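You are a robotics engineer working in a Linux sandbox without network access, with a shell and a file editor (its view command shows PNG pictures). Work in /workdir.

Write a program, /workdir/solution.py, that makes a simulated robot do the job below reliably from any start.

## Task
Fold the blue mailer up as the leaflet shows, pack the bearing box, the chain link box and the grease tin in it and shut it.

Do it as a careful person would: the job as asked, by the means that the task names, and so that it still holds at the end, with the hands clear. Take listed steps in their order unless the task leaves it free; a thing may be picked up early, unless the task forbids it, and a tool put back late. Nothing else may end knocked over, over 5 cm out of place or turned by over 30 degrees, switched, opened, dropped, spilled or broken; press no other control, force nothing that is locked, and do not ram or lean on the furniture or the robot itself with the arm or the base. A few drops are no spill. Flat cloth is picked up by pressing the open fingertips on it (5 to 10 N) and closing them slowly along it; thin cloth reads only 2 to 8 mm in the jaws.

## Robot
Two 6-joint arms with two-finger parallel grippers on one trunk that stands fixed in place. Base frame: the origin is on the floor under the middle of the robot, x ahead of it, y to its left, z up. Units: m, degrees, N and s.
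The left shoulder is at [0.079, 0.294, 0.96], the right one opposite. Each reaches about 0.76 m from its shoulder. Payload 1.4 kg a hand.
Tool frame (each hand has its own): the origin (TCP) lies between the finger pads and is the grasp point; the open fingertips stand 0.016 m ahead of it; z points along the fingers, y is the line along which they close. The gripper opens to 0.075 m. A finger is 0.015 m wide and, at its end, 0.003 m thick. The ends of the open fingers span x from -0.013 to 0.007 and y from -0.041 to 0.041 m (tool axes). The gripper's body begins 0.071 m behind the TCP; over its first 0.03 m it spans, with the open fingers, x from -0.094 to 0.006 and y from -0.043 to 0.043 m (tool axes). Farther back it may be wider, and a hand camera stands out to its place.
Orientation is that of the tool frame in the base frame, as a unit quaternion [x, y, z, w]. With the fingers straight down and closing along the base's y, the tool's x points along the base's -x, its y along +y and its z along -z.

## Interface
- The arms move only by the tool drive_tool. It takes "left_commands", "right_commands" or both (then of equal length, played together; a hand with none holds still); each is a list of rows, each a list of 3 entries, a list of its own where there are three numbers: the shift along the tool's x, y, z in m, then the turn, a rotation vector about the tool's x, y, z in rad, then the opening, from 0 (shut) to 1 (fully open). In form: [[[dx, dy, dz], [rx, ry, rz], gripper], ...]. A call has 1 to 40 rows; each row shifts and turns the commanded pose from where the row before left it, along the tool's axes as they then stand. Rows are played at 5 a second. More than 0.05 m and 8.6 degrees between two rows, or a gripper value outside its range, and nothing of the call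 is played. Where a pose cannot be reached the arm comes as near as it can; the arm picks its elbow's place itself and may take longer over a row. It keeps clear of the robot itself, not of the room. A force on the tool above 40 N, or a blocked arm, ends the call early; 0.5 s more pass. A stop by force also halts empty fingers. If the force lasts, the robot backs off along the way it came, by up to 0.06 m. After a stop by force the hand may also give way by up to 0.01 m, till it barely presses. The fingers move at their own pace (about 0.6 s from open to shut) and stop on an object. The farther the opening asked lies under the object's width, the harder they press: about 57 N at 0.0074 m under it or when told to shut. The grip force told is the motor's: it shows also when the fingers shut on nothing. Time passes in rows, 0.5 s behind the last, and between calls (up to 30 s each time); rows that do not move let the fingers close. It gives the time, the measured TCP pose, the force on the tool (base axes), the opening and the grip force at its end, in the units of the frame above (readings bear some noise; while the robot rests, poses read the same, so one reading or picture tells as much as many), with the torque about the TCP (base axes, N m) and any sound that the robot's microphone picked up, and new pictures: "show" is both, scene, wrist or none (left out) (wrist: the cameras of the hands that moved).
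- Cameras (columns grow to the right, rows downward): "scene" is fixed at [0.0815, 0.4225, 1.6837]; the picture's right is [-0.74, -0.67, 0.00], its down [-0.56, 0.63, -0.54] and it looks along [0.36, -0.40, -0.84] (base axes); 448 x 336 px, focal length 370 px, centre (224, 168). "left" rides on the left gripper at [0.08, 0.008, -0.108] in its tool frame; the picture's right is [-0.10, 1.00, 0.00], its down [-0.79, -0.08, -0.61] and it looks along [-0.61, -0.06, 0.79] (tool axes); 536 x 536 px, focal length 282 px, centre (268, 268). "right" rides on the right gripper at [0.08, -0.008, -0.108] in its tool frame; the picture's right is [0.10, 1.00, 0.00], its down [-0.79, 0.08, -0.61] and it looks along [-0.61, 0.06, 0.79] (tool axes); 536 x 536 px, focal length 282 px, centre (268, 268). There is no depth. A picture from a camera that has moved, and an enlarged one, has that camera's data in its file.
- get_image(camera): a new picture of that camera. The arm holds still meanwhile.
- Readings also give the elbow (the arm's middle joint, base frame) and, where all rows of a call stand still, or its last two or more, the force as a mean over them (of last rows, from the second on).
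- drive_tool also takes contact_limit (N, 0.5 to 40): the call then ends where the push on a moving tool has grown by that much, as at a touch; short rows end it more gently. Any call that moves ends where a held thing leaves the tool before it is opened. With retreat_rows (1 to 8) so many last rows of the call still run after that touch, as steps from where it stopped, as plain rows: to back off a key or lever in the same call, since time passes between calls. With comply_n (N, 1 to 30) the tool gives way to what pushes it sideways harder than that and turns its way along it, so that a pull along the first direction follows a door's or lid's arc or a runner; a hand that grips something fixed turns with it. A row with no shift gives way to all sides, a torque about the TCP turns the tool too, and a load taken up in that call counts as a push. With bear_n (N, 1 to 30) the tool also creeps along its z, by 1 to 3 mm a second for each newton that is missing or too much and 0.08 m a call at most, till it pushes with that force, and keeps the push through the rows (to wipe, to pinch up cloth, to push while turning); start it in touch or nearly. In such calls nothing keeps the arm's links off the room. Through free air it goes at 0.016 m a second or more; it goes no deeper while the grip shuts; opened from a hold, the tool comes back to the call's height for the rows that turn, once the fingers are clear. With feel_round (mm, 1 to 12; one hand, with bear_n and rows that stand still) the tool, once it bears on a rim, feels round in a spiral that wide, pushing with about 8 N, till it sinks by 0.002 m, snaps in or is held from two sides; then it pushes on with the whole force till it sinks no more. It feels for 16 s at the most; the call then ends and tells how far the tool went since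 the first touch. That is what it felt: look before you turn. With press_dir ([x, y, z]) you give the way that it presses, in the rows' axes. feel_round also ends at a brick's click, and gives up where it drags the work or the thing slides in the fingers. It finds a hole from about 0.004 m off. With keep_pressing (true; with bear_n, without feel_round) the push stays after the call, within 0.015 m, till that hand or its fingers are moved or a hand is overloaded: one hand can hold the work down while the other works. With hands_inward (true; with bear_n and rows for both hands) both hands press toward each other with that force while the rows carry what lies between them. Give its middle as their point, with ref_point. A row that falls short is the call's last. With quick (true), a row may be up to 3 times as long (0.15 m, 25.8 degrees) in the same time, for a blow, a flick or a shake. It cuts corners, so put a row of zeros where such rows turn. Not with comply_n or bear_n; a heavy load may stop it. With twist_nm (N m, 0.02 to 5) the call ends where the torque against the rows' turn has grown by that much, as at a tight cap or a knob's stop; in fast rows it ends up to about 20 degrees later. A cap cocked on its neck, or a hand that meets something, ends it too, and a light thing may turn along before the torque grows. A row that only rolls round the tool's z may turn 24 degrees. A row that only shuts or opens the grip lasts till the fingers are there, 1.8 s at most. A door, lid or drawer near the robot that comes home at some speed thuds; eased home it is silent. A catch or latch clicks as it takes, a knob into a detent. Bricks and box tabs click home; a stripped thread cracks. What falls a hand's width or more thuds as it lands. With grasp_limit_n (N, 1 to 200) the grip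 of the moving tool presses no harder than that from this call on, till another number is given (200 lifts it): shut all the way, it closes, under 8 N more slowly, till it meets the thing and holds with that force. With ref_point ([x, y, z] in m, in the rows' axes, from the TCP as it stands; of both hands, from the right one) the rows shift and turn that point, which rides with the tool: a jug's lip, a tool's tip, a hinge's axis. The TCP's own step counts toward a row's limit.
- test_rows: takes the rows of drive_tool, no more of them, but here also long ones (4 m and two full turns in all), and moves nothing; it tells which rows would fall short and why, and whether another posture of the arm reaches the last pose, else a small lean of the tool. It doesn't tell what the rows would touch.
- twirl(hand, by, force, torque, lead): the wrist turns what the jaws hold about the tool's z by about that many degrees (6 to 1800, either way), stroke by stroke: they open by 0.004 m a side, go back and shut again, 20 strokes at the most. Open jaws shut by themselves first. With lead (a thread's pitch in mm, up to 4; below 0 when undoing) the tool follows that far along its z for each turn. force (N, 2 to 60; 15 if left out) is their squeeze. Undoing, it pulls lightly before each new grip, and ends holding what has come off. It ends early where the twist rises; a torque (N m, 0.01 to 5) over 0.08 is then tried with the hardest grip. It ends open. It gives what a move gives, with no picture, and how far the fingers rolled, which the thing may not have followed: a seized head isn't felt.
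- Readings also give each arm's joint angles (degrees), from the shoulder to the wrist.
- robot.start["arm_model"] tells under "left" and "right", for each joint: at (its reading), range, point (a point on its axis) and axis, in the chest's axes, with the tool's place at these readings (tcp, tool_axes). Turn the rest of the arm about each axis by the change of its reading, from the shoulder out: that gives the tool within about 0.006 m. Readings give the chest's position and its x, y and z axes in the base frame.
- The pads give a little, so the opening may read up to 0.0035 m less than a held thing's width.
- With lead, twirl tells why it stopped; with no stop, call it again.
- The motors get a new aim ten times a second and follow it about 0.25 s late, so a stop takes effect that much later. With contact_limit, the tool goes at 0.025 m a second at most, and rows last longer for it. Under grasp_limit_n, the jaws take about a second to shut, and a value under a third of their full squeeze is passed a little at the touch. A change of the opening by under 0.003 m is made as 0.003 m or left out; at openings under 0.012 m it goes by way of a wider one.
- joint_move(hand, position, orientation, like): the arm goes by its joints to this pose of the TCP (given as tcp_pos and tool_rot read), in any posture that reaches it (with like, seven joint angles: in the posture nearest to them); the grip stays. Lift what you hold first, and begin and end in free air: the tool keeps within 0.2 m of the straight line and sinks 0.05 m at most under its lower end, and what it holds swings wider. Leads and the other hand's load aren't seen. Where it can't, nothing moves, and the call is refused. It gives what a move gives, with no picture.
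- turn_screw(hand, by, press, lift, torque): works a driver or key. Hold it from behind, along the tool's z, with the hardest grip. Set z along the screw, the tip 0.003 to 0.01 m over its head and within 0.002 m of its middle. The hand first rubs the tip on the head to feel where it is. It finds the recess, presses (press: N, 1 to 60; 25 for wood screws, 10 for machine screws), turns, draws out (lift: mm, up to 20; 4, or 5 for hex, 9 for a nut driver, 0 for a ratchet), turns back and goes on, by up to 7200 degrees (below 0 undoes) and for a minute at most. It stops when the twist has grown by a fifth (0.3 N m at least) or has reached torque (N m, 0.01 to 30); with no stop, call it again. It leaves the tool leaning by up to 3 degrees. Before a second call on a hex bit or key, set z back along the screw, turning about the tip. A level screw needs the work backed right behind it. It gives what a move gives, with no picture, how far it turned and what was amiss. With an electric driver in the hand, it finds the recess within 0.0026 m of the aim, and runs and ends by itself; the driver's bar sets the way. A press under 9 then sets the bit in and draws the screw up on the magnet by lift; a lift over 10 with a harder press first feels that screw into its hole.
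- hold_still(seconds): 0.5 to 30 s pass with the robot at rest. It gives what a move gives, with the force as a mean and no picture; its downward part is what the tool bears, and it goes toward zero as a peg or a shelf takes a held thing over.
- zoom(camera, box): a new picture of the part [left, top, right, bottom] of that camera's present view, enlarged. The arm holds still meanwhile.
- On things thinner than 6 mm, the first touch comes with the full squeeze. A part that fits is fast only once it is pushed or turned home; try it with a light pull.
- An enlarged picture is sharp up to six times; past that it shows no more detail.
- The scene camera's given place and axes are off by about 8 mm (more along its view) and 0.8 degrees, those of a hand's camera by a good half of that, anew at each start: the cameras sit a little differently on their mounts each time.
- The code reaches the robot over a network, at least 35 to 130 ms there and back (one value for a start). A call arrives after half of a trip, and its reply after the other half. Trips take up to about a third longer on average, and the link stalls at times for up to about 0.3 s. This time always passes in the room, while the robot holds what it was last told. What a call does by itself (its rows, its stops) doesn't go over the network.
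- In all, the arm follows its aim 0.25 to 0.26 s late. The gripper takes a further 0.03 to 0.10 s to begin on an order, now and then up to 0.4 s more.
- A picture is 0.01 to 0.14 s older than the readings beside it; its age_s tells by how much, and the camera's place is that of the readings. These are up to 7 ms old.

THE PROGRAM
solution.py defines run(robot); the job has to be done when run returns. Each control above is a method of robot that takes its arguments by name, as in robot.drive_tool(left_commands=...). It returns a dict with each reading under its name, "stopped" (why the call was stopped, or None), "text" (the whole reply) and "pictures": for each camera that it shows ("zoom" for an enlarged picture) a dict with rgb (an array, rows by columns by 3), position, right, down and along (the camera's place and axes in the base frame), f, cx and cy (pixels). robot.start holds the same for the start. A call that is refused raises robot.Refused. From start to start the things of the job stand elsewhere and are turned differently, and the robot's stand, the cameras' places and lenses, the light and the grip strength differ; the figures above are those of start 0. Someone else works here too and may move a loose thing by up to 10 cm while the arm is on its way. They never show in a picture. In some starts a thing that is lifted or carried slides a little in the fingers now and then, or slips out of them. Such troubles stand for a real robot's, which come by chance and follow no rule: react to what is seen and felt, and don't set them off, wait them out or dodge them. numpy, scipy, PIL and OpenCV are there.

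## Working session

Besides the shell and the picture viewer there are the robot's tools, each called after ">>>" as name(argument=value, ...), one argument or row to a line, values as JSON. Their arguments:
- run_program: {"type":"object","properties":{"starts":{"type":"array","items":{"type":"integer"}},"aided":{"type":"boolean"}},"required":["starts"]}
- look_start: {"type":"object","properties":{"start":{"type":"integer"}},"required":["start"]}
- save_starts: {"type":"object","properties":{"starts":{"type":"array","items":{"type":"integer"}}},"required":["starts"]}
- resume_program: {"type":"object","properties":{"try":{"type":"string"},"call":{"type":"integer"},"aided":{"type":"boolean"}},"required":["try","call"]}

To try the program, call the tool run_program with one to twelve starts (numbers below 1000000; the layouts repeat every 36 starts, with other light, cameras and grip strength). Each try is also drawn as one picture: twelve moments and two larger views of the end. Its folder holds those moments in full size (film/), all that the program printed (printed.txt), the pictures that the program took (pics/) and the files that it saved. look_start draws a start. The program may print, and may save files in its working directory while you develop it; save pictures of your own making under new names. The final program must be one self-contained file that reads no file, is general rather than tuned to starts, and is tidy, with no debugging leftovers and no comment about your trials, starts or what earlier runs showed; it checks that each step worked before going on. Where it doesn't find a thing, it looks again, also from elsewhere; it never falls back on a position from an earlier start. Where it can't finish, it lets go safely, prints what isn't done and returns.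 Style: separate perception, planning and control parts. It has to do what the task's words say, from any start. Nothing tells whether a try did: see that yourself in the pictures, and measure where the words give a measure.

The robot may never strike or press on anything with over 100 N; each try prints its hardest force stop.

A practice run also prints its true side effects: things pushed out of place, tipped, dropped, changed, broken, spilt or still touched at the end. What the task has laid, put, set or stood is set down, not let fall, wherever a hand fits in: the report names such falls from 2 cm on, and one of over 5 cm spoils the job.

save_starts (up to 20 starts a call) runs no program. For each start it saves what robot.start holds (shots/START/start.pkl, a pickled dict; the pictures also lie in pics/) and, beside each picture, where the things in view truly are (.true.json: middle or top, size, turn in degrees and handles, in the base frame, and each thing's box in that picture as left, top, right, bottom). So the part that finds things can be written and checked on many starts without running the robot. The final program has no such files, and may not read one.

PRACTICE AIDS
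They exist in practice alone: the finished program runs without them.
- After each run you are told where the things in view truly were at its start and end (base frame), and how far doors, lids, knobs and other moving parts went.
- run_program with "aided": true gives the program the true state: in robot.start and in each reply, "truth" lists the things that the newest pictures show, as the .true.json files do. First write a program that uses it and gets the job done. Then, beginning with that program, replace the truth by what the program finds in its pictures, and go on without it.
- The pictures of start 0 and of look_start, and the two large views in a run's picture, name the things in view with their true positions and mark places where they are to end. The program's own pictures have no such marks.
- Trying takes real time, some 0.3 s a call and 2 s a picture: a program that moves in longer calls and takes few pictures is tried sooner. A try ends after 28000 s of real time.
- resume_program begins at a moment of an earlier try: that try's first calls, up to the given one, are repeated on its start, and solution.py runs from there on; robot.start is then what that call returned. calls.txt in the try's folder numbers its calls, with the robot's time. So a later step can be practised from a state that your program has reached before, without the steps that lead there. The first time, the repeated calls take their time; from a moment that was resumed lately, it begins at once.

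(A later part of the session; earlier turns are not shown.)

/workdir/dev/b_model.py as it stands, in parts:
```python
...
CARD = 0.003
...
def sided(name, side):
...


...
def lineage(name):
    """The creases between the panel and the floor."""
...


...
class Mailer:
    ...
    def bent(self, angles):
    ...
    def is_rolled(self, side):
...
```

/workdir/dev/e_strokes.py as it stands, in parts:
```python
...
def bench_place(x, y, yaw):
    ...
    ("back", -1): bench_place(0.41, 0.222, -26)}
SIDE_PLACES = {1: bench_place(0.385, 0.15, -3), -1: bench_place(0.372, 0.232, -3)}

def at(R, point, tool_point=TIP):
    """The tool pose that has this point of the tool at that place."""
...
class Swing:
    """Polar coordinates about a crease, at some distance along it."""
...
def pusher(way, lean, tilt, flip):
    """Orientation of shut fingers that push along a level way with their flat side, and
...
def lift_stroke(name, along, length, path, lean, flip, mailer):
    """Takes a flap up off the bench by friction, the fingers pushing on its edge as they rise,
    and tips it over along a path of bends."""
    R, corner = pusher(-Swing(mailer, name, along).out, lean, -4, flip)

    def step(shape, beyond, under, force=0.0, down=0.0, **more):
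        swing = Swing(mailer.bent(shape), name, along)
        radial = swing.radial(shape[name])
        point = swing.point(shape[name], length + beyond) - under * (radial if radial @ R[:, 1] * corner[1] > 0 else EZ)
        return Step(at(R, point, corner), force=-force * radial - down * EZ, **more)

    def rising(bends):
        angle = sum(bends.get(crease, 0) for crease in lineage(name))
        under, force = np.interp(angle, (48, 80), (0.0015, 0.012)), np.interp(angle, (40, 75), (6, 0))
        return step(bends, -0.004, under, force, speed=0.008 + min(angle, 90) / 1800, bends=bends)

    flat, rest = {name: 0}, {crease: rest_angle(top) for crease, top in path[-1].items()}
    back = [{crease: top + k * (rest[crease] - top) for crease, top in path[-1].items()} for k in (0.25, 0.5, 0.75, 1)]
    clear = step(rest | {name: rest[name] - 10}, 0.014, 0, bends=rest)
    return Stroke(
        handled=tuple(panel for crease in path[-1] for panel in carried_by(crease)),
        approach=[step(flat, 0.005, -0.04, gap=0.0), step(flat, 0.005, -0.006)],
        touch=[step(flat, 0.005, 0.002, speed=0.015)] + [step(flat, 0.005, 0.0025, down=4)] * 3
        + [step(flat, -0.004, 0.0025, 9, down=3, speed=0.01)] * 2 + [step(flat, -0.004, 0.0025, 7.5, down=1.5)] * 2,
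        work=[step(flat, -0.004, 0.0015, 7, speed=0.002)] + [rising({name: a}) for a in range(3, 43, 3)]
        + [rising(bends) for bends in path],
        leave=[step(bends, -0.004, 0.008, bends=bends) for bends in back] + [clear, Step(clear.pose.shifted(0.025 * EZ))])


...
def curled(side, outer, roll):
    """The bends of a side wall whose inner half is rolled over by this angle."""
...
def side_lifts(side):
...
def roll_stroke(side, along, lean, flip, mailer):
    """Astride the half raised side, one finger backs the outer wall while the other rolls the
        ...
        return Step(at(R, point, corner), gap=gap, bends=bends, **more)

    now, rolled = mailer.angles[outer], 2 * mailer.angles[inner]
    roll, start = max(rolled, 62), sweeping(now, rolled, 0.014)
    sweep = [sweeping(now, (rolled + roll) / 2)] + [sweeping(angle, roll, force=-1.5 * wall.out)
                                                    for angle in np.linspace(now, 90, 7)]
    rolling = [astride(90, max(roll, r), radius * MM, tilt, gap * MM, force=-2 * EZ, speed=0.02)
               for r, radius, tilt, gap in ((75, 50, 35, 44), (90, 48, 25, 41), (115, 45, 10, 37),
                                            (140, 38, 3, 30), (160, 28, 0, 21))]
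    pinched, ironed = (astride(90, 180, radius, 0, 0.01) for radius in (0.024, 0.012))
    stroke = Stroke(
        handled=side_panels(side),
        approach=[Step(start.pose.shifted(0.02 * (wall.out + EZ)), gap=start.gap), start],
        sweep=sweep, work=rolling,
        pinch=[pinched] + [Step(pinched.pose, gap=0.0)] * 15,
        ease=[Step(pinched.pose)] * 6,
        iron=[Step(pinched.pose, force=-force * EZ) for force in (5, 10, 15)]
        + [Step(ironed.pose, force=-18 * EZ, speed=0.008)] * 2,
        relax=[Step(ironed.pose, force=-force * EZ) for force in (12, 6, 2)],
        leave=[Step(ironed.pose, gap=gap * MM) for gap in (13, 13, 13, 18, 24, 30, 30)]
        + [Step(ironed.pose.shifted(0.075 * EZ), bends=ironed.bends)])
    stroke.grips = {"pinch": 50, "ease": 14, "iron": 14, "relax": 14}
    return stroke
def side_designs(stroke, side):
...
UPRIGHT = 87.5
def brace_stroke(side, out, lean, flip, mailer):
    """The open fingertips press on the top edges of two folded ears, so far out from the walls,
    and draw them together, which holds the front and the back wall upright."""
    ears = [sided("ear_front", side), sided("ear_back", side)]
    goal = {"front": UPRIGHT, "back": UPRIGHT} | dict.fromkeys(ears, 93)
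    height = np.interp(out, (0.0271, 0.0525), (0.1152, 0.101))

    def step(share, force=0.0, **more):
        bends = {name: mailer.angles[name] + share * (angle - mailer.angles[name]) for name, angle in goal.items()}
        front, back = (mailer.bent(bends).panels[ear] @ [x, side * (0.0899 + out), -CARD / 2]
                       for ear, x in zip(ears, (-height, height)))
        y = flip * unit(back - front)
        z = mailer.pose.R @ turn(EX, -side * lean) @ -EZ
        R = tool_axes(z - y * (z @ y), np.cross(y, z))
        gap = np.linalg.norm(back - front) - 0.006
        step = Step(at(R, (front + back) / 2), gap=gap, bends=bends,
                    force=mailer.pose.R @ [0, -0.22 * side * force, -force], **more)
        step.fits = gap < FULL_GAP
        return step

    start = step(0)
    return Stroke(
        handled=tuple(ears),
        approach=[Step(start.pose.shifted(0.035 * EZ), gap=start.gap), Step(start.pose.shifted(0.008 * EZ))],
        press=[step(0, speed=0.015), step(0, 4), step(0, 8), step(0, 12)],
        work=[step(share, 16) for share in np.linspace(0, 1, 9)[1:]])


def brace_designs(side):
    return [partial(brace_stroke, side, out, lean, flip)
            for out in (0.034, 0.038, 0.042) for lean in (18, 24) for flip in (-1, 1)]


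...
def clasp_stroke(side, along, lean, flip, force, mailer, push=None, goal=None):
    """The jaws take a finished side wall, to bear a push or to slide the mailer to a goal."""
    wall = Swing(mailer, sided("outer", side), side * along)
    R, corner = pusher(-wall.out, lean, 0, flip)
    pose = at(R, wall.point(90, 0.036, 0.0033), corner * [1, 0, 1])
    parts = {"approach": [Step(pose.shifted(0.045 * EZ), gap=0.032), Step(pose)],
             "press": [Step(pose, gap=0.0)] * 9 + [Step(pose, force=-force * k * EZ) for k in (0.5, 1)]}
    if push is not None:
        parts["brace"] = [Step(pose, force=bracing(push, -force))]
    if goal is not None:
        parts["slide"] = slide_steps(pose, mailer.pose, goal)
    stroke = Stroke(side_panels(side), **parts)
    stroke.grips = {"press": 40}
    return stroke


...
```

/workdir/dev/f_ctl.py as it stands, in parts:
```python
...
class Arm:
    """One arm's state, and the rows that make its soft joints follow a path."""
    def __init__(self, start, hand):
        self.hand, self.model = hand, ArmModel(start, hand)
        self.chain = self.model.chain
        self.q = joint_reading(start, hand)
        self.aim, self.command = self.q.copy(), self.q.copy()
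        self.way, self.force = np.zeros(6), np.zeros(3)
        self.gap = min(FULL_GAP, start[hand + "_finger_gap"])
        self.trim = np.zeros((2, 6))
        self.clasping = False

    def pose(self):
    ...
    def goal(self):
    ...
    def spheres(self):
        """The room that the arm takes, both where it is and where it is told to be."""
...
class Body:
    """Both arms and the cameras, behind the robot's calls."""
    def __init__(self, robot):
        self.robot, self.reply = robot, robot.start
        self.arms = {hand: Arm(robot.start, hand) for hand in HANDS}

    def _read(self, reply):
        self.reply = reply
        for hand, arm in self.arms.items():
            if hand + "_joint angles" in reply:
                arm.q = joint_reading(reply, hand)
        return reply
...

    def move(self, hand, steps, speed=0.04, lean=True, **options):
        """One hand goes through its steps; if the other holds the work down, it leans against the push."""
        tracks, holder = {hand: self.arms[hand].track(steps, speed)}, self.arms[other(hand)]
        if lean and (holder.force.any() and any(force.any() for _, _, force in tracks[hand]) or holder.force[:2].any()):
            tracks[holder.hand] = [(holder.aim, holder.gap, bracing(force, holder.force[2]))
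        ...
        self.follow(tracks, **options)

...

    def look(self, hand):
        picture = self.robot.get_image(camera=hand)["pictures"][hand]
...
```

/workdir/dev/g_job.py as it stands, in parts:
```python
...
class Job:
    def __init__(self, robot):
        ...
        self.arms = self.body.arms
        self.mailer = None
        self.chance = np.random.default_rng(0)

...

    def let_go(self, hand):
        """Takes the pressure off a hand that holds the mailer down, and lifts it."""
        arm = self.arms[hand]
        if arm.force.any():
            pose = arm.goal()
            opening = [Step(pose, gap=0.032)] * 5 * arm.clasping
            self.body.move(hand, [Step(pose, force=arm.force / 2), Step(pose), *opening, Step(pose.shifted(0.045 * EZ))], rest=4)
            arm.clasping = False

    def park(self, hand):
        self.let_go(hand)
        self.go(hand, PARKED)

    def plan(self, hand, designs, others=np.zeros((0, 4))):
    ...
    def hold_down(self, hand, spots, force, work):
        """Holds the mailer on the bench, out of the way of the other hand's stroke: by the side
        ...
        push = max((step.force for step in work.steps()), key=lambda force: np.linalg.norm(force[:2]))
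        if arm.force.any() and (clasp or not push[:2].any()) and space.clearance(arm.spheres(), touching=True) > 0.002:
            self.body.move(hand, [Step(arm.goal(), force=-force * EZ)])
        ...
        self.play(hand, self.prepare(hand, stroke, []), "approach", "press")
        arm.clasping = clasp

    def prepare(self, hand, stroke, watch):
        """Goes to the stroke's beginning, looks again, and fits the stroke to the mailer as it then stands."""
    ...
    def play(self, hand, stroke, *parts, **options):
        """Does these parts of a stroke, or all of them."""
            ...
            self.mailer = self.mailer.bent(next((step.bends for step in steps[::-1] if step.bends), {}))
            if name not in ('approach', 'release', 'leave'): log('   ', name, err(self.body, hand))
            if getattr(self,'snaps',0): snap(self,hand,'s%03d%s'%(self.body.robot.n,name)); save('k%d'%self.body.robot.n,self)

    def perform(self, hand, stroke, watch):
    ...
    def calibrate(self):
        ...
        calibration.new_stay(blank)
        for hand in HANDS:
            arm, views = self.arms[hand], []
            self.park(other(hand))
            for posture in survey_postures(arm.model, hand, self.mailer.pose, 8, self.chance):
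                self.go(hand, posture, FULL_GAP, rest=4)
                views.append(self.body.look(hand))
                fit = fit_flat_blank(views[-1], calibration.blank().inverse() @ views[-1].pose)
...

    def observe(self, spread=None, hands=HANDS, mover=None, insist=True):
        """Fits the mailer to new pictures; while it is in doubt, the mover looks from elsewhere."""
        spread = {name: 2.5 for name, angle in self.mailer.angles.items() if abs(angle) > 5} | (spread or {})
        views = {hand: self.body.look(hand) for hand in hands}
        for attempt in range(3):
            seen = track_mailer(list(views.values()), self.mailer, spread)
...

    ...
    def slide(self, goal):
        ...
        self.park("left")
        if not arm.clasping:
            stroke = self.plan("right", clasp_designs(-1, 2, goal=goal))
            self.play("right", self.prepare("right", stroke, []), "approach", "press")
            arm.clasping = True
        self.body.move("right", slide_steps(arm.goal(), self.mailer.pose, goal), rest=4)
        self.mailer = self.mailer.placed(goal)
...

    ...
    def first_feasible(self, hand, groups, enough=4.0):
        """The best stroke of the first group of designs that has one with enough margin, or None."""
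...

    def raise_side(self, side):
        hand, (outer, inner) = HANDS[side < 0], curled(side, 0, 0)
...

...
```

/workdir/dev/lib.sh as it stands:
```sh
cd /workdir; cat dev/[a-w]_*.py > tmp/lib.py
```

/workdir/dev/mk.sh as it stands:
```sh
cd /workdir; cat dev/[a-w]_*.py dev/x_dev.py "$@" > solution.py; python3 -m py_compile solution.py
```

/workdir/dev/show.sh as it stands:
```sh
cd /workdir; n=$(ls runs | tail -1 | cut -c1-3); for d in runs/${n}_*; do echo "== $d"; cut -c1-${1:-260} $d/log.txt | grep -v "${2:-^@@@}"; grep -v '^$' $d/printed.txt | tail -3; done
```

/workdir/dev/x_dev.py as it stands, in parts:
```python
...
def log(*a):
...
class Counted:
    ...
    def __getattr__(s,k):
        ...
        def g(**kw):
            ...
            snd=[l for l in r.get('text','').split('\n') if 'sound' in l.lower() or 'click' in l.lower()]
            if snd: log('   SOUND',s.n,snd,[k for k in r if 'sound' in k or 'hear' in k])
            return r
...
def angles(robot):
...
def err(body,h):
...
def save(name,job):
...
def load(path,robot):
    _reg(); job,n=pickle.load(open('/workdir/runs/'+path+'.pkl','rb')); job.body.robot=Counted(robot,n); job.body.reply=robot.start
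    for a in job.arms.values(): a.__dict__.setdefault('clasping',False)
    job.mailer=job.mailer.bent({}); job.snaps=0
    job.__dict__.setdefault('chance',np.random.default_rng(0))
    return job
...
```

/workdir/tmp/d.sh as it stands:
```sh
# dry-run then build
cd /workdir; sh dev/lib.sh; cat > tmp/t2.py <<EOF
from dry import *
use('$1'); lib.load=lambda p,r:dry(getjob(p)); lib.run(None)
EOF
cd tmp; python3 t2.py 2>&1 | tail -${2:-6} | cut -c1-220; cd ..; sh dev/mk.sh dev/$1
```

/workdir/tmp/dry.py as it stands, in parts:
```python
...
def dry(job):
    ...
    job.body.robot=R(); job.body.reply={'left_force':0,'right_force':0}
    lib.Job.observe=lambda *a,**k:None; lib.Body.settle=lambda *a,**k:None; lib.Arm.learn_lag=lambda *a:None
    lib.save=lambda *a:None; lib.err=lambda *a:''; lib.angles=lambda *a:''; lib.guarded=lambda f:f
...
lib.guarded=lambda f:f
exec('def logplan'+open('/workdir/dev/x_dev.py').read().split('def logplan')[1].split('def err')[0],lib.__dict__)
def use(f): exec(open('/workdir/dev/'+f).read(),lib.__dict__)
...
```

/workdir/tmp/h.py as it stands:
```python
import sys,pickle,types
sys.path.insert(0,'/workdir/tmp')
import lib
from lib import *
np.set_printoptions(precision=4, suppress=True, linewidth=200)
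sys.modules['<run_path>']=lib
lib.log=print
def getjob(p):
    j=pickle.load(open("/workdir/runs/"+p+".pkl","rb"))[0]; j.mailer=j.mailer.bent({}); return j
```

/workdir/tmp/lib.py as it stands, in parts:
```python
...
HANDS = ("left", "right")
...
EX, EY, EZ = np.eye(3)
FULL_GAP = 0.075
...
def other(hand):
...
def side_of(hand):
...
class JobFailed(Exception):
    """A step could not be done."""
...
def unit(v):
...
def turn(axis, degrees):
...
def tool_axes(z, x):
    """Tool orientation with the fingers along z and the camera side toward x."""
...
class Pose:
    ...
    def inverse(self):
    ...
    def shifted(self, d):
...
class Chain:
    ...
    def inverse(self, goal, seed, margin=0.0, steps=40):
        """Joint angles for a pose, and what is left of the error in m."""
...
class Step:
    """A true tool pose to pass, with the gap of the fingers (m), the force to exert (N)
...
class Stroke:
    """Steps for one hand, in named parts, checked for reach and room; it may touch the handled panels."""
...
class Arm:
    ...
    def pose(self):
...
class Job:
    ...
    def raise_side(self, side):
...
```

>>> resume_program(
  try="060_start0",
  call=384,
  aided=true,
)

```text
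start 0: the program ran to its end; ended at 1147 s after 95 calls; force stops 0; side effects: spares mailer right side is still touched; spares mailer right inner is still touched; picture: runs/062_start0/film.png
truly, at the start (base frame, m): blue mailer middle [0.488, 0.246, 0.741], turned -85.0 degrees; bearing box middle [0.511, -0.099, 0.752], turned -27.0 degrees; blue mailer inside top [0.492, 0.246, 0.743], turned -85.0 degrees; chain link box middle [0.473, -0.162, 0.752], turned -34.0 degrees; grease tin middle [0.436, -0.224, 0.753], turned -31.0 degrees; blue mailer front wall middle [0.401, 0.238, 0.741], turned to 0.0 degrees (shut 90.0, open 0.0); blue mailer right front ear middle [0.412, 0.124, 0.741], turned to -0.0 degrees (shut 90.0, open 0.0); blue mailer left front ear middle [0.392, 0.353, 0.741], turned to -0.0 degrees (shut 90.0, open 0.0); blue mailer right outer wall middle [0.499, 0.121, 0.741], turned to -0.0 degrees (shut 90.0, open 0.0); blue mailer right wall top middle [0.502, 0.087, 0.741], turned to 0.0 degrees (shut 90.0, open 0.0); blue mailer left outer wall middle [0.477, 0.37, 0.741], turned to -0.0 degrees (shut 90.0, open 0.0); blue mailer right inner wall middle [0.505, 0.053, 0.741], turned to 0.0 degrees (shut 90.0, open 0.0); blue mailer back wall middle [0.576, 0.254, 0.741], turned to -0.0 degrees (shut 90.0, open 0.0); blue mailer left wall top middle [0.474, 0.405, 0.741], turned to 0.0 degrees (shut 90.0, open 0.0); blue mailer right back ear middle [0.584, 0.139, 0.741], turned to 0.0 degrees (shut 90.0, open 0.0); blue mailer left inner wall middle [0.471, 0.439, 0.741], turned to 0.0 degrees (shut 90.0, open 0.0)
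truly, at the end (base frame, m): blue mailer middle [0.396, 0.147, 0.741], turned -94.0 degrees; bearing box middle [0.511, -0.099, 0.752], turned -27.0 degrees; chain link box middle [0.473, -0.162, 0.752], turned -34.0 degrees; blue mailer right wall top middle [0.39, 0.057, 0.805], turned to 76.3 degrees (shut 90.0, open 0.0); blue mailer right inner wall middle [0.39, 0.06, 0.775], turned to 104.0 degrees (shut 90.0, open 0.0); blue mailer right outer wall middle [0.389, 0.054, 0.773], turned to 90.0 degrees (shut 90.0, open 0.0); blue mailer right front ear middle [0.357, 0.059, 0.772], turned to 89.6 degrees (shut 90.0, open 0.0); blue mailer right lid wing middle [0.45, 0.038, 0.86], turned to -1.1 degrees (shut 90.0, open 0.0); blue mailer front wall middle [0.338, 0.151, 0.773], turned to 88.1 degrees (shut 90.0, open 0.0); blue mailer back wall middle [0.453, 0.143, 0.773], turned to 88.0 degrees (shut 90.0, open 0.0); blue mailer lid middle [0.457, 0.143, 0.859], turned to -0.4 degrees (shut 90.0, open 0.0); blue mailer left front ear middle [0.369, 0.245, 0.772], turned to 75.6 degrees (shut 90.0, open 0.0); blue mailer left lid wing middle [0.464, 0.248, 0.86], turned to 0.0 degrees (shut 90.0, open 0.0); blue mailer left inner wall middle [0.408, 0.33, 0.769], turned to 3.8 degrees (shut 90.0, open 0.0); blue mailer left back ear middle [0.436, 0.243, 0.772], turned to 70.2 degrees (shut 90.0, open 0.0); blue mailer left outer wall middle [0.404, 0.272, 0.742], turned to 1.3 degrees (shut 90.0, open 0.0)
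truly, parts that move: blue mailer front wall turns from 90 (shut) to 0 (open) degrees: 0 at the start, 0 to 88.1 on the way, 88.1 at the end; blue mailer right front ear turns from 90 (shut) to 0 (open) degrees: -0 at the start, -0 to 90 on the way, 89.6 at the end; blue mailer left front ear turns from 90 (shut) to 0 (open) degrees: -0 at the start, -0 to 75.7 on the way, 75.6 at the end; blue mailer right outer wall turns from 90 (shut) to 0 (open) degrees: -0 at the start, -0 to 90.4 on the way, 90 at the end; blue mailer right wall top turns from 90 (shut) to 0 (open) degrees: 0 at the start, 0 to 80.6 on the way, 76.3 at the end; blue mailer left outer wall turns from 90 (shut) to 0 (open) degrees: -0 at the start, -0 to 1.3 on the way, 1.3 at the end; blue mailer right inner wall turns from 90 (shut) to 0 (open) degrees: 0 at the start, 0 to 104 on the way, 104 at the end; blue mailer back wall turns from 90 (shut) to 0 (open) degrees: -0 at the start, -0 to 88 on the way, 88 at the end
```

```bash
cd /workdir; sh dev/show.sh 220
```

```text
== runs/062_start0
      #385 M=[0.388, 0.221, 0.741] 4.0 t0
plan right clasp_stroke -1 -0.01 26 -1 2 m20
  see#387 [0.379 0.22 ] 2.9 s0.88/144 ebL=72(70) innerR=91(99) 
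      settle [-0.24  0.38 -0.07 -0.18 -0.7  -0.18] 3.2
      settle [ 0.06  0.48 -0.27  0.62  0.1  -0.08] 4.1
    press err [-3 -2 -5] F [-4 -5  2]
      #392 M=[0.392, 0.156, 0.742] -2.0 t0
  see#394 [0.384 0.153] -1.9 s0.84/292 innerR=91(100) 
CHECKPOINT g 394 t 892.4
plan left lift_stroke inner_left 0.0 0.061 18 -1 m7
  see#397 [0.385 0.153] -2.4 s0.97/122 innerR=91(100) 
    touch err [-3  0  1] F [1 8 2]
      #400 innerL=17 topL=35 M=[0.393, 0.148, 0.741] -2.0 t0
      #401 topL=45
    work err [-1 28  7] F [-1  6  7]
      #402 innerL=5 topL=19
  see#404 [0.384 0.145] -3.1 s0.86/213 ebL=70 outerL=0 innerL=12(5) innerR=91(101) 
CHECKPOINT s404 404 t 919.1
plan left raise_side_stroke 1 -0.01 26 -1 m17
hold right (-0.01, 26) 29.8
  see#407 [0.385 0.146] -3.4 s0.85/147 innerL=12(5) innerR=91(101) 
      #409 innerR=102
    press err [-3  1 -3] F [ 2  3 19]
  see#411 [0.387 0.144] -3.0 s0.92/153 innerL=12(5) innerR=91(102) 
      settle [ 0.17  0.2   0.24 -1.28  0.32 -0.04] 3.2
      settle [-0.03  0.1   0.24 -1.08  0.42  0.06] 3.0
    work err [-3 -1 -4] F [1 1 2]
  see#418 [0.386 0.143] -3.0 s0.85/403 ebL=69 outerL=1 innerL=20(4) innerR=91(101) 
  see#420 [0.386 0.144] -3.1 s0.86/637 ebL=70 outerL=1 innerL=20 innerR=90(101) 
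CHECKPOINT s420 420 t 964.3
plan left raise_side_stroke 1 -0.01 26 -1 m29
hold right (-0.01, 26) 30.0
      #421 topR=78
  see#423 [0.387 0.147] -3.8 s0.84/145 innerR=90(101) 
    press err [-1  0 -3] F [-2 -2 15]
      #426 topL=37
  see#427 [0.388 0.143] -2.9 s0.94/179 innerL=20(4) innerR=90(102) 
    work err [-3 -3 -3] F [0 0 1]
  see#432 [0.387 0.144] -3.2 s0.84/392 ebL=69 outerL=2 innerL=21(4) innerR=90(102) 
  see#434 [0.388 0.144] -3.1 s0.84/625 ebL=70 outerL=2 innerL=20 innerR=90(102) 
CHECKPOINT s434 434 t 1008.9
plan left raise_side_stroke 1 -0.01 26 -1 m28
hold right (-0.01, 26) 29.5
  see#437 [0.388 0.146] -4.2 s0.84/150 innerR=90(102) 
    press err [-3 -1 -6] F [ 0  0 17]
  see#441 [0.389 0.142] -3.3 s0.93/182 innerL=21(4) innerR=90(103) 
      settle [ 0.25  0.49 -1.    0.28  0.03  0.32] 4.4
      settle [ 0.05 -0.11 -0.8   0.28 -0.07 -0.28] 5.9
    work err [-4 -4 -2] F [1 0 1]
  see#448 [0.387 0.142] -3.8 s0.84/393 ebL=70 outerL=2 innerL=21(4) innerR=90(103) 
  see#450 [0.387 0.143] -3.8 s0.84/659 ebL=70 outerL=2 innerL=21 innerR=89(103) 
CHECKPOINT s450 450 t 1056.6
plan left raise_side_stroke 1 -0.01 26 -1 m28
hold right (-0.01, 26) 29.5
  see#453 [0.388 0.145] -4.7 s0.83/153 innerR=89(103) 
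      #455 M=[0.395, 0.147, 0.741] -4.0 t0
    press err [-5  1 -4] F [ 0 -1 15]
  see#457 [0.389 0.142] -3.5 s0.94/185 innerL=22(4) innerR=89(104) 
    work err [-6 -1 -3] F [0 1 1]
  see#462 [0.388 0.142] -4.0 s0.83/396 ebL=69 outerL=2 innerL=21(4) innerR=89(104) 
  see#464 [0.388 0.142] -4.0 s0.84/643 ebL=70 outerL=2 innerL=21 innerR=88(104) 
CHECKPOINT s464 464 t 1101.2
plan left raise_side_stroke 1 -0.01 26 -1 m28
hold right (-0.01, 26) 29.1
  see#467 [0.389 0.145] -4.9 s0.84/152 innerR=88(103) 
    press err [-2 -1 -5] F [ 0  0 15]
  see#471 [0.389 0.142] -3.8 s0.88/175 innerL=22(4) innerR=88(104) 
      settle [ 0.04  0.34  0.27 -0.29  0.    0.01] 3.3
    work err [-5 -3 -3] F [0 1 1]
  see#477 [0.388 0.143] -4.1 s0.83/400 ebL=70 outerL=2 innerL=22(4) innerR=88(104) 
  see#479 [0.388 0.142] -4.2 s0.83/658 ebL=70 outerL=2 innerL=22(4) innerR=88(104) 
CHECKPOINT s479 479 t 1146.8
EXC JobFailed('the outer_left wall would not rise') [('raise_side', 1955)]
```

```bash
cd /workdir; python3 - <<'EOF'
s=open('dev/e_strokes.py').read()
old=s[s.index('    R, corner = pusher(-Swing(mailer, name, along).out, lean, -4, flip)'):s.index("    flat, rest = {name: 0}")]
new='''    way = -Swing(mailer, name, along).out

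    def slope(bends):
        return sum(bends.get(crease, 0) for crease in lineage(name)) + bends[name] * name.startswith("inner") * 0

    def step(shape, beyond, under, force=0.0, down=0.0, **more):
        R, corner = pusher(way, lean, np.interp(slope(shape), (20, 55), (-4, 10)), flip)
        swing = Swing(mailer.bent(shape), name, along)
        radial = swing.radial(shape[name])
        point = swing.point(shape[name], length + beyond) - under * (radial if radial @ way > 0 else EZ)
        return Step(at(R, point, corner), force=-force * radial - down * EZ, **more)

    def rising(bends):
        angle = slope(bends)
        under, force = np.interp(angle, (50, 80), (0.0015, 0.011)), np.interp(angle, (40, 75), (6, 0))
        return step(bends, -0.004, under, force, speed=0.008 + min(angle, 90) / 1800, bends=bends)

'''
new=new.replace(' + bends[name] * name.startswith("inner") * 0','')
s=s.replace(old,new)
open('dev/e_strokes.py','w').write(s)
EOF
grep CHECKPOINT runs/051_start0/log.txt | tr '\n' ';'; sh dev/lib.sh; cd tmp; cat > t.py <<'EOF'
from dry import *
import time
j=dry(getjob('051_start0/d3'))
print(lineage('inner_left'), j.mailer.pose.p, {k:round(v) for k,v in j.mailer.angles.items()})
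for order in ((1,-1),(-1,1)):
    j=dry(getjob('051_start0/d3')); print('order',order)
    try:
        for s in order: j.raise_side(s)
        print({k:round(v) for k,v in j.mailer.angles.items()})
    except JobFailed as e: print(e)
EOF
python3 t.py
```

```text
CHECKPOINT a 34 t 76.4;CHECKPOINT w76 76 t 164.7;CHECKPOINT w90 90 t 199.0;CHECKPOINT w107 107 t 252.0;CHECKPOINT w151 151 t 360.5;CHECKPOINT w164 164 t 399.4;CHECKPOINT w177 177 t 439.3;CHECKPOINT b 177 t 439.3;CHECKPOINT c 254 t 622.7;CHECKPOINT d3 269 t 650.7;CHECKPOINT s281 281 t 683.0;CHECKPOINT s292 292 t 714.1;CHECKPOINT k297 297 t 728.4;CHECKPOINT k299 299 t 730.5;CHECKPOINT k301 301 t 733.1;CHECKPOINT d4 305 t 738.6;CHECKPOINT k311 311 t 748.3;CHECKPOINT k313 313 t 752.1;CHECKPOINT k315 315 t 755.7;CHECKPOINT k317 317 t 760.3;CHECKPOINT k319 319 t 764.9;CHECKPOINT k321 321 t 768.9;CHECKPOINT d5 327 t 794.6;['inner_left', 'inner_left', 'outer_left'] [0.373  0.2312 0.743 ] {'front': 74, 'back': 69, 'lid': 0, 'tuck': 0, 'ear_back_left': 69, 'ear_front_left': 73, 'outer_left': 0, 'inner_left': 0, 'wing_left': 0, 'ear_back_right': 74, 'ear_front_right': 67, 'outer_right': 0, 'inner_right': 0, 'wing_right': 0}
order (1, -1)
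plan left lift_stroke inner_left 0.0 0.061 0 -1 m17
hold right (array([ 0.   , -0.025,  0.   ]), (40, 0, 0)) 14.6
plan left raise_side_stroke 1 -0.01 26 -1 m40
hold right (array([ 0.   , -0.025,  0.   ]), (40, 0, 0)) 14.6
plan right lift_stroke inner_right 0.0 0.061 0 -1 m8
hold left (array([0.   , 0.025, 0.   ]), (15, 0, 0)) 24.0
plan right raise_side_stroke -1 -0.01 26 -1 m15
hold left (array([0.   , 0.025, 0.   ]), (40, -50, 0)) 13.3
{'front': 74, 'back': 69, 'lid': 0, 'tuck': 0, 'ear_back_left': 69, 'ear_front_left': 73, 'outer_left': 46, 'inner_left': 24, 'wing_left': 0, 'ear_back_right': 74, 'ear_front_right': 67, 'outer_right': 46, 'inner_right': 24, 'wing_right': 0}
order (-1, 1)
plan right lift_stroke inner_right 0.0 0.061 0 -1 m8
hold left (array([0.   , 0.025, 0.   ]), (15, 0, 0)) 24.0
plan right raise_side_stroke -1 -0.01 26 -1 m15
hold left (array([0.   , 0.025, 0.   ]), (40, -50, 0)) 13.3
plan left lift_stroke inner_left 0.0 0.061 0 -1 m17
hold right (array([ 0.   , -0.025,  0.   ]), (40, -25, 0)) 14.4
plan left raise_side_stroke 1 -0.01 26 -1 m40
hold right (array([ 0.   , -0.025,  0.   ]), (40, -25, 0)) 12.7
{'front': 74, 'back': 69, 'lid': 0, 'tuck': 0, 'ear_back_left': 69, 'ear_front_left': 73, 'outer_left': 46, 'inner_left': 24, 'wing_left': 0, 'ear_back_right': 74, 'ear_front_right': 67, 'outer_right': 46, 'inner_right': 24, 'wing_right': 0}
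```

```bash
cd /workdir; python3 - <<'EOF'
s=open('dev/e_strokes.py').read()
s=s.replace("        sweep=sweep, work=rolling,\n","        sweep=sweep + rolling[:2], work=rolling[2:],\n")
s=s.replace('stroke.grips = {"press": 40}','stroke.grips = {"press": 12}')
old=s[s.index("    def step(share, force=0.0, **more):\n        bends = {name: mailer.angles[name] + share"):s.index("def brace_designs")]
new='''    def step(share, force=0.0, **more):
        bends = {name: mailer.angles[name] + share * (angle - mailer.angles[name]) for name, angle in goal.items()}
        front, back = (mailer.bent(bends).panels[ear] @ [x, side * (0.0899 + out), -CARD / 2]
                       for ear, x in zip(ears, (-height, height)))
        y = flip * unit(back - front)
        z = mailer.pose.R @ turn(EX, -side * lean) @ -EZ
        R = tool_axes(z - y * (z @ y), np.cross(y, z))
        gap = np.linalg.norm(back - front) - 0.006
        overhang = side * (mailer.pose.inverse() @ (front + back) / 2 + mailer.pose.inverse().p / 2)[1] - 0.0895
        inward = force * max(overhang, 0) / 0.055 + share
        step = Step(at(R, (front + back) / 2), gap=gap, bends=bends,
                    force=mailer.pose.R @ [0, -side * inward, -force], **more)
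        step.fits = gap < FULL_GAP
        return step

    start = step(0)
    return Stroke(
        handled=tuple(ears),
        approach=[Step(start.pose.shifted(0.035 * EZ), gap=start.gap), Step(start.pose.shifted(0.008 * EZ))],
        press=[step(0, speed=0.015), step(0, 4), step(0, 8), step(0, 10)],
        work=[step(share, 10 + 4 * share) for share in np.linspace(0, 1, 9)[1:]])


'''
new=new.replace("side * (mailer.pose.inverse() @ (front + back) / 2 + mailer.pose.inverse().p / 2)[1]","side * (mailer.pose.inverse() @ ((front + back) / 2))[1]")
s=s.replace(old,new)
s=s.replace('''    goal = {"front": UPRIGHT, "back": UPRIGHT} | dict.fromkeys(ears, 93)''','''    goal = {"front": UPRIGHT + 1, "back": UPRIGHT + 1} | dict.fromkeys(ears, 90)''')
s=s.replace("SIDE_PLACES = {1: bench_place(0.385, 0.15, -3), -1: bench_place(0.372, 0.232, -3)}","SIDE_PLACE = bench_place(0.372, 0.232, -3)")
s+='''

def seat_designs(side):
    return [partial(seat_stroke, side, along, lean, flip) for along in (0, -0.015) for lean in (26, 18, 34) for flip in (-1, 1)]
'''
open('dev/e_strokes.py','w').write(s)

s=open('dev/f_ctl.py').read()
s=s.replace("        self.clasping = False\n","        self.hold = None\n")
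s=s.replace('''    def move(self, hand, steps, speed=0.04, lean=True, **options):''','''    def move(self, hand, steps, speed=0.04, **options):''')
s=s.replace('''        if lean and (holder.force.any() and any(force.any() for _, _, force in tracks[hand]) or holder.force[:2].any()):''','''        if holder.hold and (any(force[:2].any() for _, _, force in tracks[hand]) or holder.force[:2].any()):''')
s=s.replace('''        self.arms = {hand: Arm(robot.start, hand) for hand in HANDS}

    def _read(self, reply):
        self.reply = reply
''','''        self.arms = {hand: Arm(robot.start, hand) for hand in HANDS}
        self.clicks = 0

    def _read(self, reply):
        self.reply = reply
        self.clicks += str(reply.get("heard")).count("click")
''')
s=s.replace('''    def look(self, hand):''','''    def gap(self, hand):
        return self.reply[hand + "_finger_gap"]

    def look(self, hand):''')
open('dev/f_ctl.py','w').write(s)

s=open('dev/x_dev.py').read()
s=s.replace("a.__dict__.setdefault('clasping',False)","a.__dict__.setdefault('hold','press' if a.force.any() else None)").replace("job.snaps=0\n","job.snaps=0; job.body.__dict__.setdefault('clicks',0); job.__dict__.setdefault('locked',{})\n")
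s=s.replace("snd,[k for k in r if 'sound' in k or 'hear' in k])","r.get('heard'))")
open('dev/x_dev.py','w').write(s)
s=open('tmp/dry.py').read()
s=s.replace("a.__dict__.setdefault('clasping',False)","a.__dict__.setdefault('hold','press' if a.force.any() else None); job.body.clicks=0; job.__dict__.setdefault('locked',{}); job.snaps=0")
s=s.replace("lib.Arm.learn_lag=lambda *a:None","lib.Arm.learn_lag=lambda *a:None; lib.Body.gap=lambda s,h:.009; lib.Arm.pose=lib.Arm.goal")
open('tmp/dry.py','w').write(s)

s=open('dev/g_job.py').read()
s=s.replace("        self.mailer = None\n","        self.mailer, self.locked = None, {}\n")
old=s[s.index("    def let_go(self"):s.index("    def park(self")]
new='''    def let_go(self, hand):
        """Takes the pressure off a hand that holds the mailer, and lifts it."""
        arm = self.arms[hand]
        if arm.hold:
            pose = arm.goal()
            opening = [Step(pose, gap=0.032)] * 5 * (arm.hold == "clasp")
            arm.hold = None
            self.body.move(hand, [Step(pose, force=arm.force / 2), Step(pose), *opening, Step(pose.shifted(0.045 * EZ))], rest=4)

'''
s=s.replace(old,new)
s=s.replace("        if arm.force.any() and (clasp or not push[:2].any()) and space","        if arm.hold and (clasp or not push[:2].any()) and space")
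s=s.replace("        arm.clasping = clasp\n",'        arm.hold = "clasp" if clasp else "press"\n')
s=s.replace("        if not arm.clasping:\n",'        if arm.hold != "clasp":\n').replace("            arm.clasping = True\n",'            arm.hold = "clasp"\n')
s=s.replace('''        for hand in HANDS:
            self.let_go(hand)

    def slide''','''        for hand in HANDS:
            self.arms[hand].hold = "press"
            self.let_go(hand)
            self.arms[other(hand)].hold = None

    def slide''').replace('''            self.let_go(hand)
            self.arms[other(hand)].hold = None
''','''            self.let_go(hand)
''')
s=s.replace('''        spread = {name: 2.5 for name, angle in self.mailer.angles.items() if abs(angle) > 5} | (spread or {})
''','''        spread = {name: 2.5 for name, angle in self.mailer.angles.items() if abs(angle) > 5} | (spread or {})
        spread = {name: width for name, width in spread.items() if name not in self.locked}
''')
old=s[s.index("    def raise_side(self"):]
new='''    def hold_floor(self, hand, work):
        self.hold_down(hand, [(x, y * side_of(hand)) for y in (25, 40, 55) for x in (0, -8)], 14, work)

    def raise_side(self, side):
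        hand, (outer, inner) = HANDS[side < 0], curled(side, 0, 0)
        for _ in range(5):
            if self.mailer.angles[outer] > 25:
                return
            designs = side_designs(raise_side_stroke, side) if self.mailer.angles[inner] > 10 else side_lifts(side)
            stroke = self.first_feasible(hand, [designs])
            self.hold_floor(other(hand), stroke)
            self.perform(hand, stroke, {outer: 10, inner: 10, sided("ear_back", side): 8})
            save('s%d' % self.body.robot.n, self)
        raise JobFailed(f"the {outer} wall would not rise")

    def brace(self, hand):
        """This hand draws the front and the back wall upright by the ears on its side."""
        arm, side = self.arms[hand], side_of(hand)
        watch = {name: 5 for name in ("front", "back", sided("ear_front", side), sided("ear_back", side))}
        self.let_go(hand)
        self.observe(watch)
        stroke = self.prepare(hand, self.plan(hand, brace_designs(side), self.arms[other(hand)].spheres()), watch)
        self.play(hand, stroke)
        for _ in range(3):
            self.observe(watch)
            lean = [UPRIGHT - self.mailer.angles[wall] for wall in ("front", "back")]
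            if max(lean) < 3:
                return
            pose = arm.goal().shifted(0.0005 * (lean[0] - lean[1]) * self.mailer.pose.R[:, 0])
            self.body.move(hand, [Step(pose, gap=arm.gap - 0.001 * max(sum(lean), 3.5), force=arm.force)] * 4, rest=3)
        raise JobFailed("the walls would not stand upright")

    def roll_side(self, side):
        hand, helper = HANDS[side < 0], HANDS[side > 0]
        stroke = self.first_feasible(hand, [side_designs(roll_stroke, side)])
        self.hold_floor(helper, stroke)
        stroke = self.prepare(hand, stroke, curled(side, 0, 0))
        self.play(hand, stroke, "approach", "sweep")
        self.mailer = self.mailer.bent({sided(ear, side): 92 for ear in ("ear_front", "ear_back")})
        save('r%d' % self.body.robot.n, self)
        if "front" not in self.locked:
            self.brace(helper)
        save('r%d' % self.body.robot.n, self)
        self.play(hand, stroke, "work")
        if (self.arms[hand].pose().p - self.arms[hand].goal().p)[2] > 0.012:
            raise JobFailed("the inner wall would not go down")
        self.play(hand, stroke, "pinch", "ease", "iron", "relax")
        save('r%d' % self.body.robot.n, self)
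        self.play(hand, stroke, "leave")
        if "front" not in self.locked:
            self.arms[helper].hold = "press"
            self.let_go(helper)
        self.observe(dict.fromkeys(curled(side, 0, 0), 10) | {"front": 4, "back": 4}, mover=hand)
        save('r%d' % self.body.robot.n, self)

    def seat_side(self, side):
        hand, clicks = HANDS[side < 0], self.body.clicks
        stroke = self.first_feasible(hand, [seat_designs(side)])
        self.play(hand, self.prepare(hand, stroke, []))
        log('clicks', self.body.clicks - clicks)
        self.locked |= (curled(side, 90, 180) | {"front": UPRIGHT, "back": UPRIGHT}
                        | {sided(ear, side): 90 for ear in ("ear_front", "ear_back")})
        self.mailer = self.mailer.bent(self.locked)
'''
s=s.replace(old,new)
s=s.replace("            if name not in ('approach', 'release', 'leave'): log('   ', name, err(self.body, hand))","            if name not in ('approach', 'release', 'leave'): log('   ', name, err(self.body, hand), 'gap %.1f' % (self.body.gap(hand)*1e3))")
open('dev/g_job.py','w').write(s)
EOF
cat > dev/e32.py <<'EOF'
@guarded
def run(robot):
    job=load('051_start0/d4',robot)
    job.let_go('left')
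    job.mailer=job.mailer.bent(dict(front=77,back=77,ear_front_left=72,ear_back_left=72,outer_right=36))
    job.observe(dict(front=5,back=5,outer_right=8,inner_right=4,ear_front_left=5,ear_back_left=5),mover='left')
    job.raise_side(1)
    for side in (-1,1):
        job.roll_side(side)
        if not job.mailer.is_rolled(side): return
        job.seat_side(side)
        save('t%d'%side,job)
EOF
sh tmp/d.sh e32.py 22
```

```text
plan left lift_stroke inner_left 0.0 0.061 10 -1 m17
hold right (array([-0.008, -0.025,  0.   ]), (40, -50, 0)) 12.6
plan left raise_side_stroke 1 -0.01 26 -1 m40
hold right (array([-0.008, -0.04 ,  0.   ]), (28, -25, 0)) 13.8
plan right roll_stroke -1 -0.01 26 -1 m13
hold left (array([0.  , 0.04, 0.  ]), (40, -80, 0)) 6.3
plan left brace_stroke 1 0.034 24 1 m10
plan right seat_stroke -1 0 34 -1 m18
clicks 0
plan left roll_stroke 1 -0.01 26 -1 m14
hold right (-0.01, 26) 14.1
plan left seat_stroke 1 0 26 -1 m21
clicks 0
```

>>> resume_program(
  try="051_start0",
  call=305,
  aided=true,
)

```text
start 0: the program ran to its end; ended at 924 s after 72 calls; force stops 0; side effects: none; picture: runs/063_start0/film.png
truly, at the start (base frame, m): blue mailer middle [0.488, 0.246, 0.741], turned -85.0 degrees; bearing box middle [0.511, -0.099, 0.752], turned -27.0 degrees; blue mailer inside top [0.492, 0.246, 0.743], turned -85.0 degrees; chain link box middle [0.473, -0.162, 0.752], turned -34.0 degrees; grease tin middle [0.436, -0.224, 0.753], turned -31.0 degrees; blue mailer front wall middle [0.401, 0.238, 0.741], turned to 0.0 degrees (shut 90.0, open 0.0); blue mailer right front ear middle [0.412, 0.124, 0.741], turned to -0.0 degrees (shut 90.0, open 0.0); blue mailer left front ear middle [0.392, 0.353, 0.741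], turned to -0.0 degrees (shut 90.0, open 0.0); blue mailer right outer wall middle [0.499, 0.121, 0.741], turned to -0.0 degrees (shut 90.0, open 0.0); blue mailer right wall top middle [0.502, 0.087, 0.741], turned to 0.0 degrees (shut 90.0, open 0.0); blue mailer left outer wall middle [0.477, 0.37, 0.741], turned to -0.0 degrees (shut 90.0, open 0.0); blue mailer right inner wall middle [0.505, 0.053, 0.741], turned to 0.0 degrees (shut 90.0, open 0.0); blue mailer back wall middle [0.576, 0.254, 0.741], turned to -0.0 degrees (shut 90.0, open 0.0); blue mailer left wall top middle [0.474, 0.405, 0.741], turned to 0.0 degrees (shut 90.0, open 0.0); blue mailer right back ear middle [0.584, 0.139, 0.741], turned to 0.0 degrees (shut 90.0, open 0.0); blue mailer left inner wall middle [0.471, 0.439, 0.741], turned to 0.0 degrees (shut 90.0, open 0.0)
truly, at the end (base frame, m): blue mailer middle [0.382, 0.231, 0.741], turned -93.0 degrees; bearing box middle [0.511, -0.099, 0.752], turned -27.0 degrees; blue mailer inside top [0.386, 0.231, 0.743], turned -93.0 degrees; chain link box middle [0.473, -0.162, 0.752], turned -34.0 degrees; grease tin middle [0.436, -0.224, 0.753], turned -31.0 degrees; blue mailer left inner wall middle [0.39, 0.387, 0.814], turned to 8.7 degrees (shut 90.0, open 0.0); blue mailer left front ear middle [0.349, 0.33, 0.775], turned to 73.4 degrees (shut 90.0, open 0.0); blue mailer left wall top middle [0.389, 0.377, 0.782], turned to 29.1 degrees (shut 90.0, open 0.0); blue mailer left lid wing middle [0.464, 0.333, 0.858], turned to 0.0 degrees (shut 90.0, open 0.0); blue mailer left back ear middle [0.425, 0.327, 0.775], turned to 71.8 degrees (shut 90.0, open 0.0); blue mailer left outer wall middle [0.388, 0.35, 0.76], turned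 to 35.7 degrees (shut 90.0, open 0.0); blue mailer front wall middle [0.32, 0.234, 0.772], turned to 80.1 degrees (shut 90.0, open 0.0); blue mailer right front ear middle [0.34, 0.139, 0.775], turned to 80.2 degrees (shut 90.0, open 0.0); blue mailer right inner wall middle [0.377, 0.133, 0.811], turned to 46.6 degrees (shut 90.0, open 0.0); blue mailer lid middle [0.459, 0.228, 0.858], turned to -0.8 degrees (shut 90.0, open 0.0); blue mailer back wall middle [0.444, 0.228, 0.773], turned to 80.1 degrees (shut 90.0, open 0.0)
truly, parts that move: blue mailer front wall turns from 90 (shut) to 0 (open) degrees: 0 at the start, 0 to 86.8 on the way, 80.1 at the end; blue mailer right front ear turns from 90 (shut) to 0 (open) degrees: -0 at the start, -0 to 104 on the way, 80.2 at the end; blue mailer left front ear turns from 90 (shut) to 0 (open) degrees: -0 at the start, -0 to 88.5 on the way, 73.4 at the end; blue mailer right outer wall turns from 90 (shut) to 0 (open) degrees: -0 at the start, -0 to 91.8 on the way, 55.9 at the end; blue mailer right wall top turns from 90 (shut) to 0 (open) degrees: 0 at the start, 0 to 98.7 on the way, 56.8 at the end; blue mailer left outer wall turns from 90 (shut) to 0 (open) degrees: -0 at the start, -0 to 87 on the way, 35.7 at the end; blue mailer right inner wall turns from 90 (shut) to 0 (open) degrees: 0 at the start, 0 to 76.7 on the way, 46.6 at the end; blue mailer back wall turns from 90 (shut) to 0 (open) degrees: -0 at the start, -0 to 89.4 on the way, 80.1 at the end
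```

```bash
cd /workdir; sh dev/show.sh 200 settle
```

```text
== runs/063_start0
      #306 back=81 efL=74 front=80 M=[0.382, 0.232, 0.741] -3.0 t0
  see#308 [0.375 0.228] -3.3 s0.97/333 front=80 back=80 ebL=72 efL=74 outerR=23 innerR=19 ['inner_right']
  see#310 [0.374 0.227] -3.2 s0.97/511 front=80 back=80 ebL=70 efL=73 outerR=25 innerR=19 ['inner_right']
  see#312 [0.374 0.227] -3.2 s0.95/707 front=80 back=80 ebL=70 efL=73 outerR=25 innerR=19 ['inner_right']
plan left lift_stroke inner_left 0.0 0.061 10 -1 m17
hold right (array([ 0.   , -0.025,  0.   ]), (40, -50, 0)) 12.7
  see#315 [0.373 0.229] -3.8 s0.89/213 innerR=20(5) 
    press err [-2 -2 -8] F [-3 -2 17] gap 59.6
  see#320 [0.374 0.229] -3.4 s0.95/119 
    touch err [-4 -1 -2] F [ 2 10  1] gap 0.0
      #324 innerL=23 topL=62
    work err [ 2 14  2] F [1 4 4] gap 0.0
      #325 innerL=9 topL=29
  see#327 [0.373 0.227] -3.9 s0.90/191 ebL=70 outerL=1 innerL=19(9) innerR=20(5) 
CHECKPOINT s327 327 t 799.2
plan left raise_side_stroke 1 -0.01 26 -1 m44
hold right (array([ 0.  , -0.04,  0.  ]), (28, -25, 0)) 14.1
  see#330 [0.376 0.229] -3.8 s0.94/211 innerL=19(9) innerR=20(5) 
    press err [-3 -1 -5] F [ 0  1 18] gap 59.6
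  see#334 [0.377 0.226] -2.9 s0.93/184 innerL=19(9) innerR=20(5) 
      #336 back=72 ebL=88 efL=88 front=74 innerL=16 outerL=87 topL=53
    work err [-2  0 -4] F [2 2 2] gap 0.0
      #337 efL=73 innerL=9 outerL=42 topL=30
  see#339 [0.375 0.226] -3.3 s0.92/450 ebL=70 outerL=41 innerL=20(9) 
CHECKPOINT s339 339 t 831.1
plan right roll_stroke -1 -0.01 26 -1 m15
hold left (array([0.   , 0.055, 0.   ]), (40, -50, 0)) 6.5
      #341 ebL=70
  see#343 [0.375 0.225] -3.4 s0.80/174 innerL=20(9) 
      #345 front=71
    press err [-2  2 -1] F [ 0  1 17] gap 59.8
  see#347 [0.376 0.23 ] -3.6 s0.93/293 innerL=20(9) innerR=17(5) 
      #350 ebR=103 efR=103 innerR=22 outerR=92 topR=61
    sweep err [5 0 4] F [-2 -4  4] gap 40.3
CHECKPOINT r350 350 t 870.2
  see#353 [0.374 0.227] -3.3 s0.83/349 front=71 back=71 ebL=70 efL=74 innerL=22(9) ebR=92(104) efR=92(104) innerR=43(22) ['ear_back_left']
plan left brace_stroke 1 0.038 24 1 m15
  see#355 [0.373 0.227] -3.3 s0.89/234 innerL=19(9) ebR=92(104) efR=92(104) outerR=96(92) innerR=41(22) 
    press err [-1  0  0] F [ 2  2 13] gap 72.9
      #358 ebL=79 ebR=90 efL=83 efR=90 outerL=37 topR=69
    work err [0 4 0] F [ 0  4 18] gap 32.4
  see#360 [0.375 0.227] -3.5 s0.85/360 front=88 back=82 ebL=88(79) efL=90(83) innerL=20(9) ebR=92(90) efR=92(90) outerR=96(90) innerR=43(21) ['ear_back_left', 'ear_front_left', 'floor']
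  see#363 [0.375 0.226] -3.7 s0.89/356 front=91 back=84 ebL=87(82) efL=90(85) innerL=20(9) ebR=92(90) efR=92(90) innerR=45(21) ['ear_back_left', 'ear_front_left', 'floor']
      #364 ebL=83 efL=86
  see#366 [0.375 0.226] -3.8 s0.89/353 front=92 back=85 ebL=86(83) efL=90(86) innerL=20(9) ebR=92(90) efR=92(90) innerR=46(21) ['ear_front_left', 'floor']
CHECKPOINT r366 366 t 889.3
      #367 innerR=54 topR=99
    work err [ 2  0 10] F [-3 -5  5] gap 21.2
      #368 innerR=76 topR=88
    pinch err [ 5  2 16] F [0 1 5] gap 15.4
    ease err [ 5  2 15] F [0 1 3] gap 15.9
    iron err [-1  1 15] F [-2 -2 26] gap 16.1
    relax err [ 1  4 23] F [-3 -7 13] gap 16.1
CHECKPOINT r371 371 t 904.9
      #372 ebR=84 innerR=47 outerR=57 topR=57
      #373 ebL=72 ebR=80 efL=73 efR=80
  see#375 [0.374 0.226] -3.5 s0.73/419 front=80 back=79 ebL=82(72) efL=90(73) innerL=19(9) ebR=92(80) efR=93(80) outerR=58(56) innerR=52(47) 
      #376 back=80 front=80
  see#377 [0.374 0.226] -3.6 s0.80/628 front=80 back=79 efL=90(73) innerL=19(9) efR=92(80) outerR=58 innerR=52(47) 
CHECKPOINT r377 377 t 924.2
```

```bash
cd /workdir; python3 - <<'EOF'
s=open('dev/e_strokes.py').read()
s=s.replace("(140, 38, 3, 30), (160, 28, 0, 21))]","(135, 36, 3, 36), (150, 20, 0, 37))]")
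s=s.replace("for radius in (0.024, 0.012))","for radius in (0.02, 0.01))")
open('dev/e_strokes.py','w').write(s)
s=open('dev/g_job.py').read()
s=s.replace('''        save('r%d' % self.body.robot.n, self)
        self.play(hand, stroke, "work")
''','''        self.stroke = stroke.design, self.mailer
        save('r%d' % self.body.robot.n, self)
        self.finish_roll(side, stroke)

    def finish_roll(self, side, stroke):
        hand, helper = HANDS[side < 0], HANDS[side > 0]
        self.play(hand, stroke, "work")
''')
open('dev/g_job.py','w').write(s)
EOF
cat > dev/e33.py <<'EOF'
@guarded
def run(robot):
    job=load('063_start0/r366',robot)
    job.finish_roll(-1,roll_stroke(-1,-.01,26,-1,job.mailer.bent(curled(-1,25,38))))
    if not job.mailer.is_rolled(-1): return
    job.seat_side(-1)
    save('t1',job)
    job.roll_side(1)
    if not job.mailer.is_rolled(1): return
    job.seat_side(1)
    save('t2',job)
EOF
sh tmp/d.sh e33.py 22
```

```text
plan right seat_stroke -1 0 34 -1 m20
clicks 0
plan left roll_stroke 1 -0.01 26 -1 m14
hold right (-0.01, 26) 13.8
Traceback (most recent call last):
  File "/workdir/tmp/t2.py", line 2, in <module>
    use('e33.py'); lib.load=lambda p,r:dry(getjob(p)); lib.run(None)
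                                                       ~~~~~~~^^^^^^
  File "<string>", line 8, in run
  File "/workdir/tmp/lib.py", line 2003, in roll_side
    self.stroke = stroke.design, self.mailer
                  ^^^^^^^^^^^^^
AttributeError: 'Stroke' object has no attribute 'design'
```

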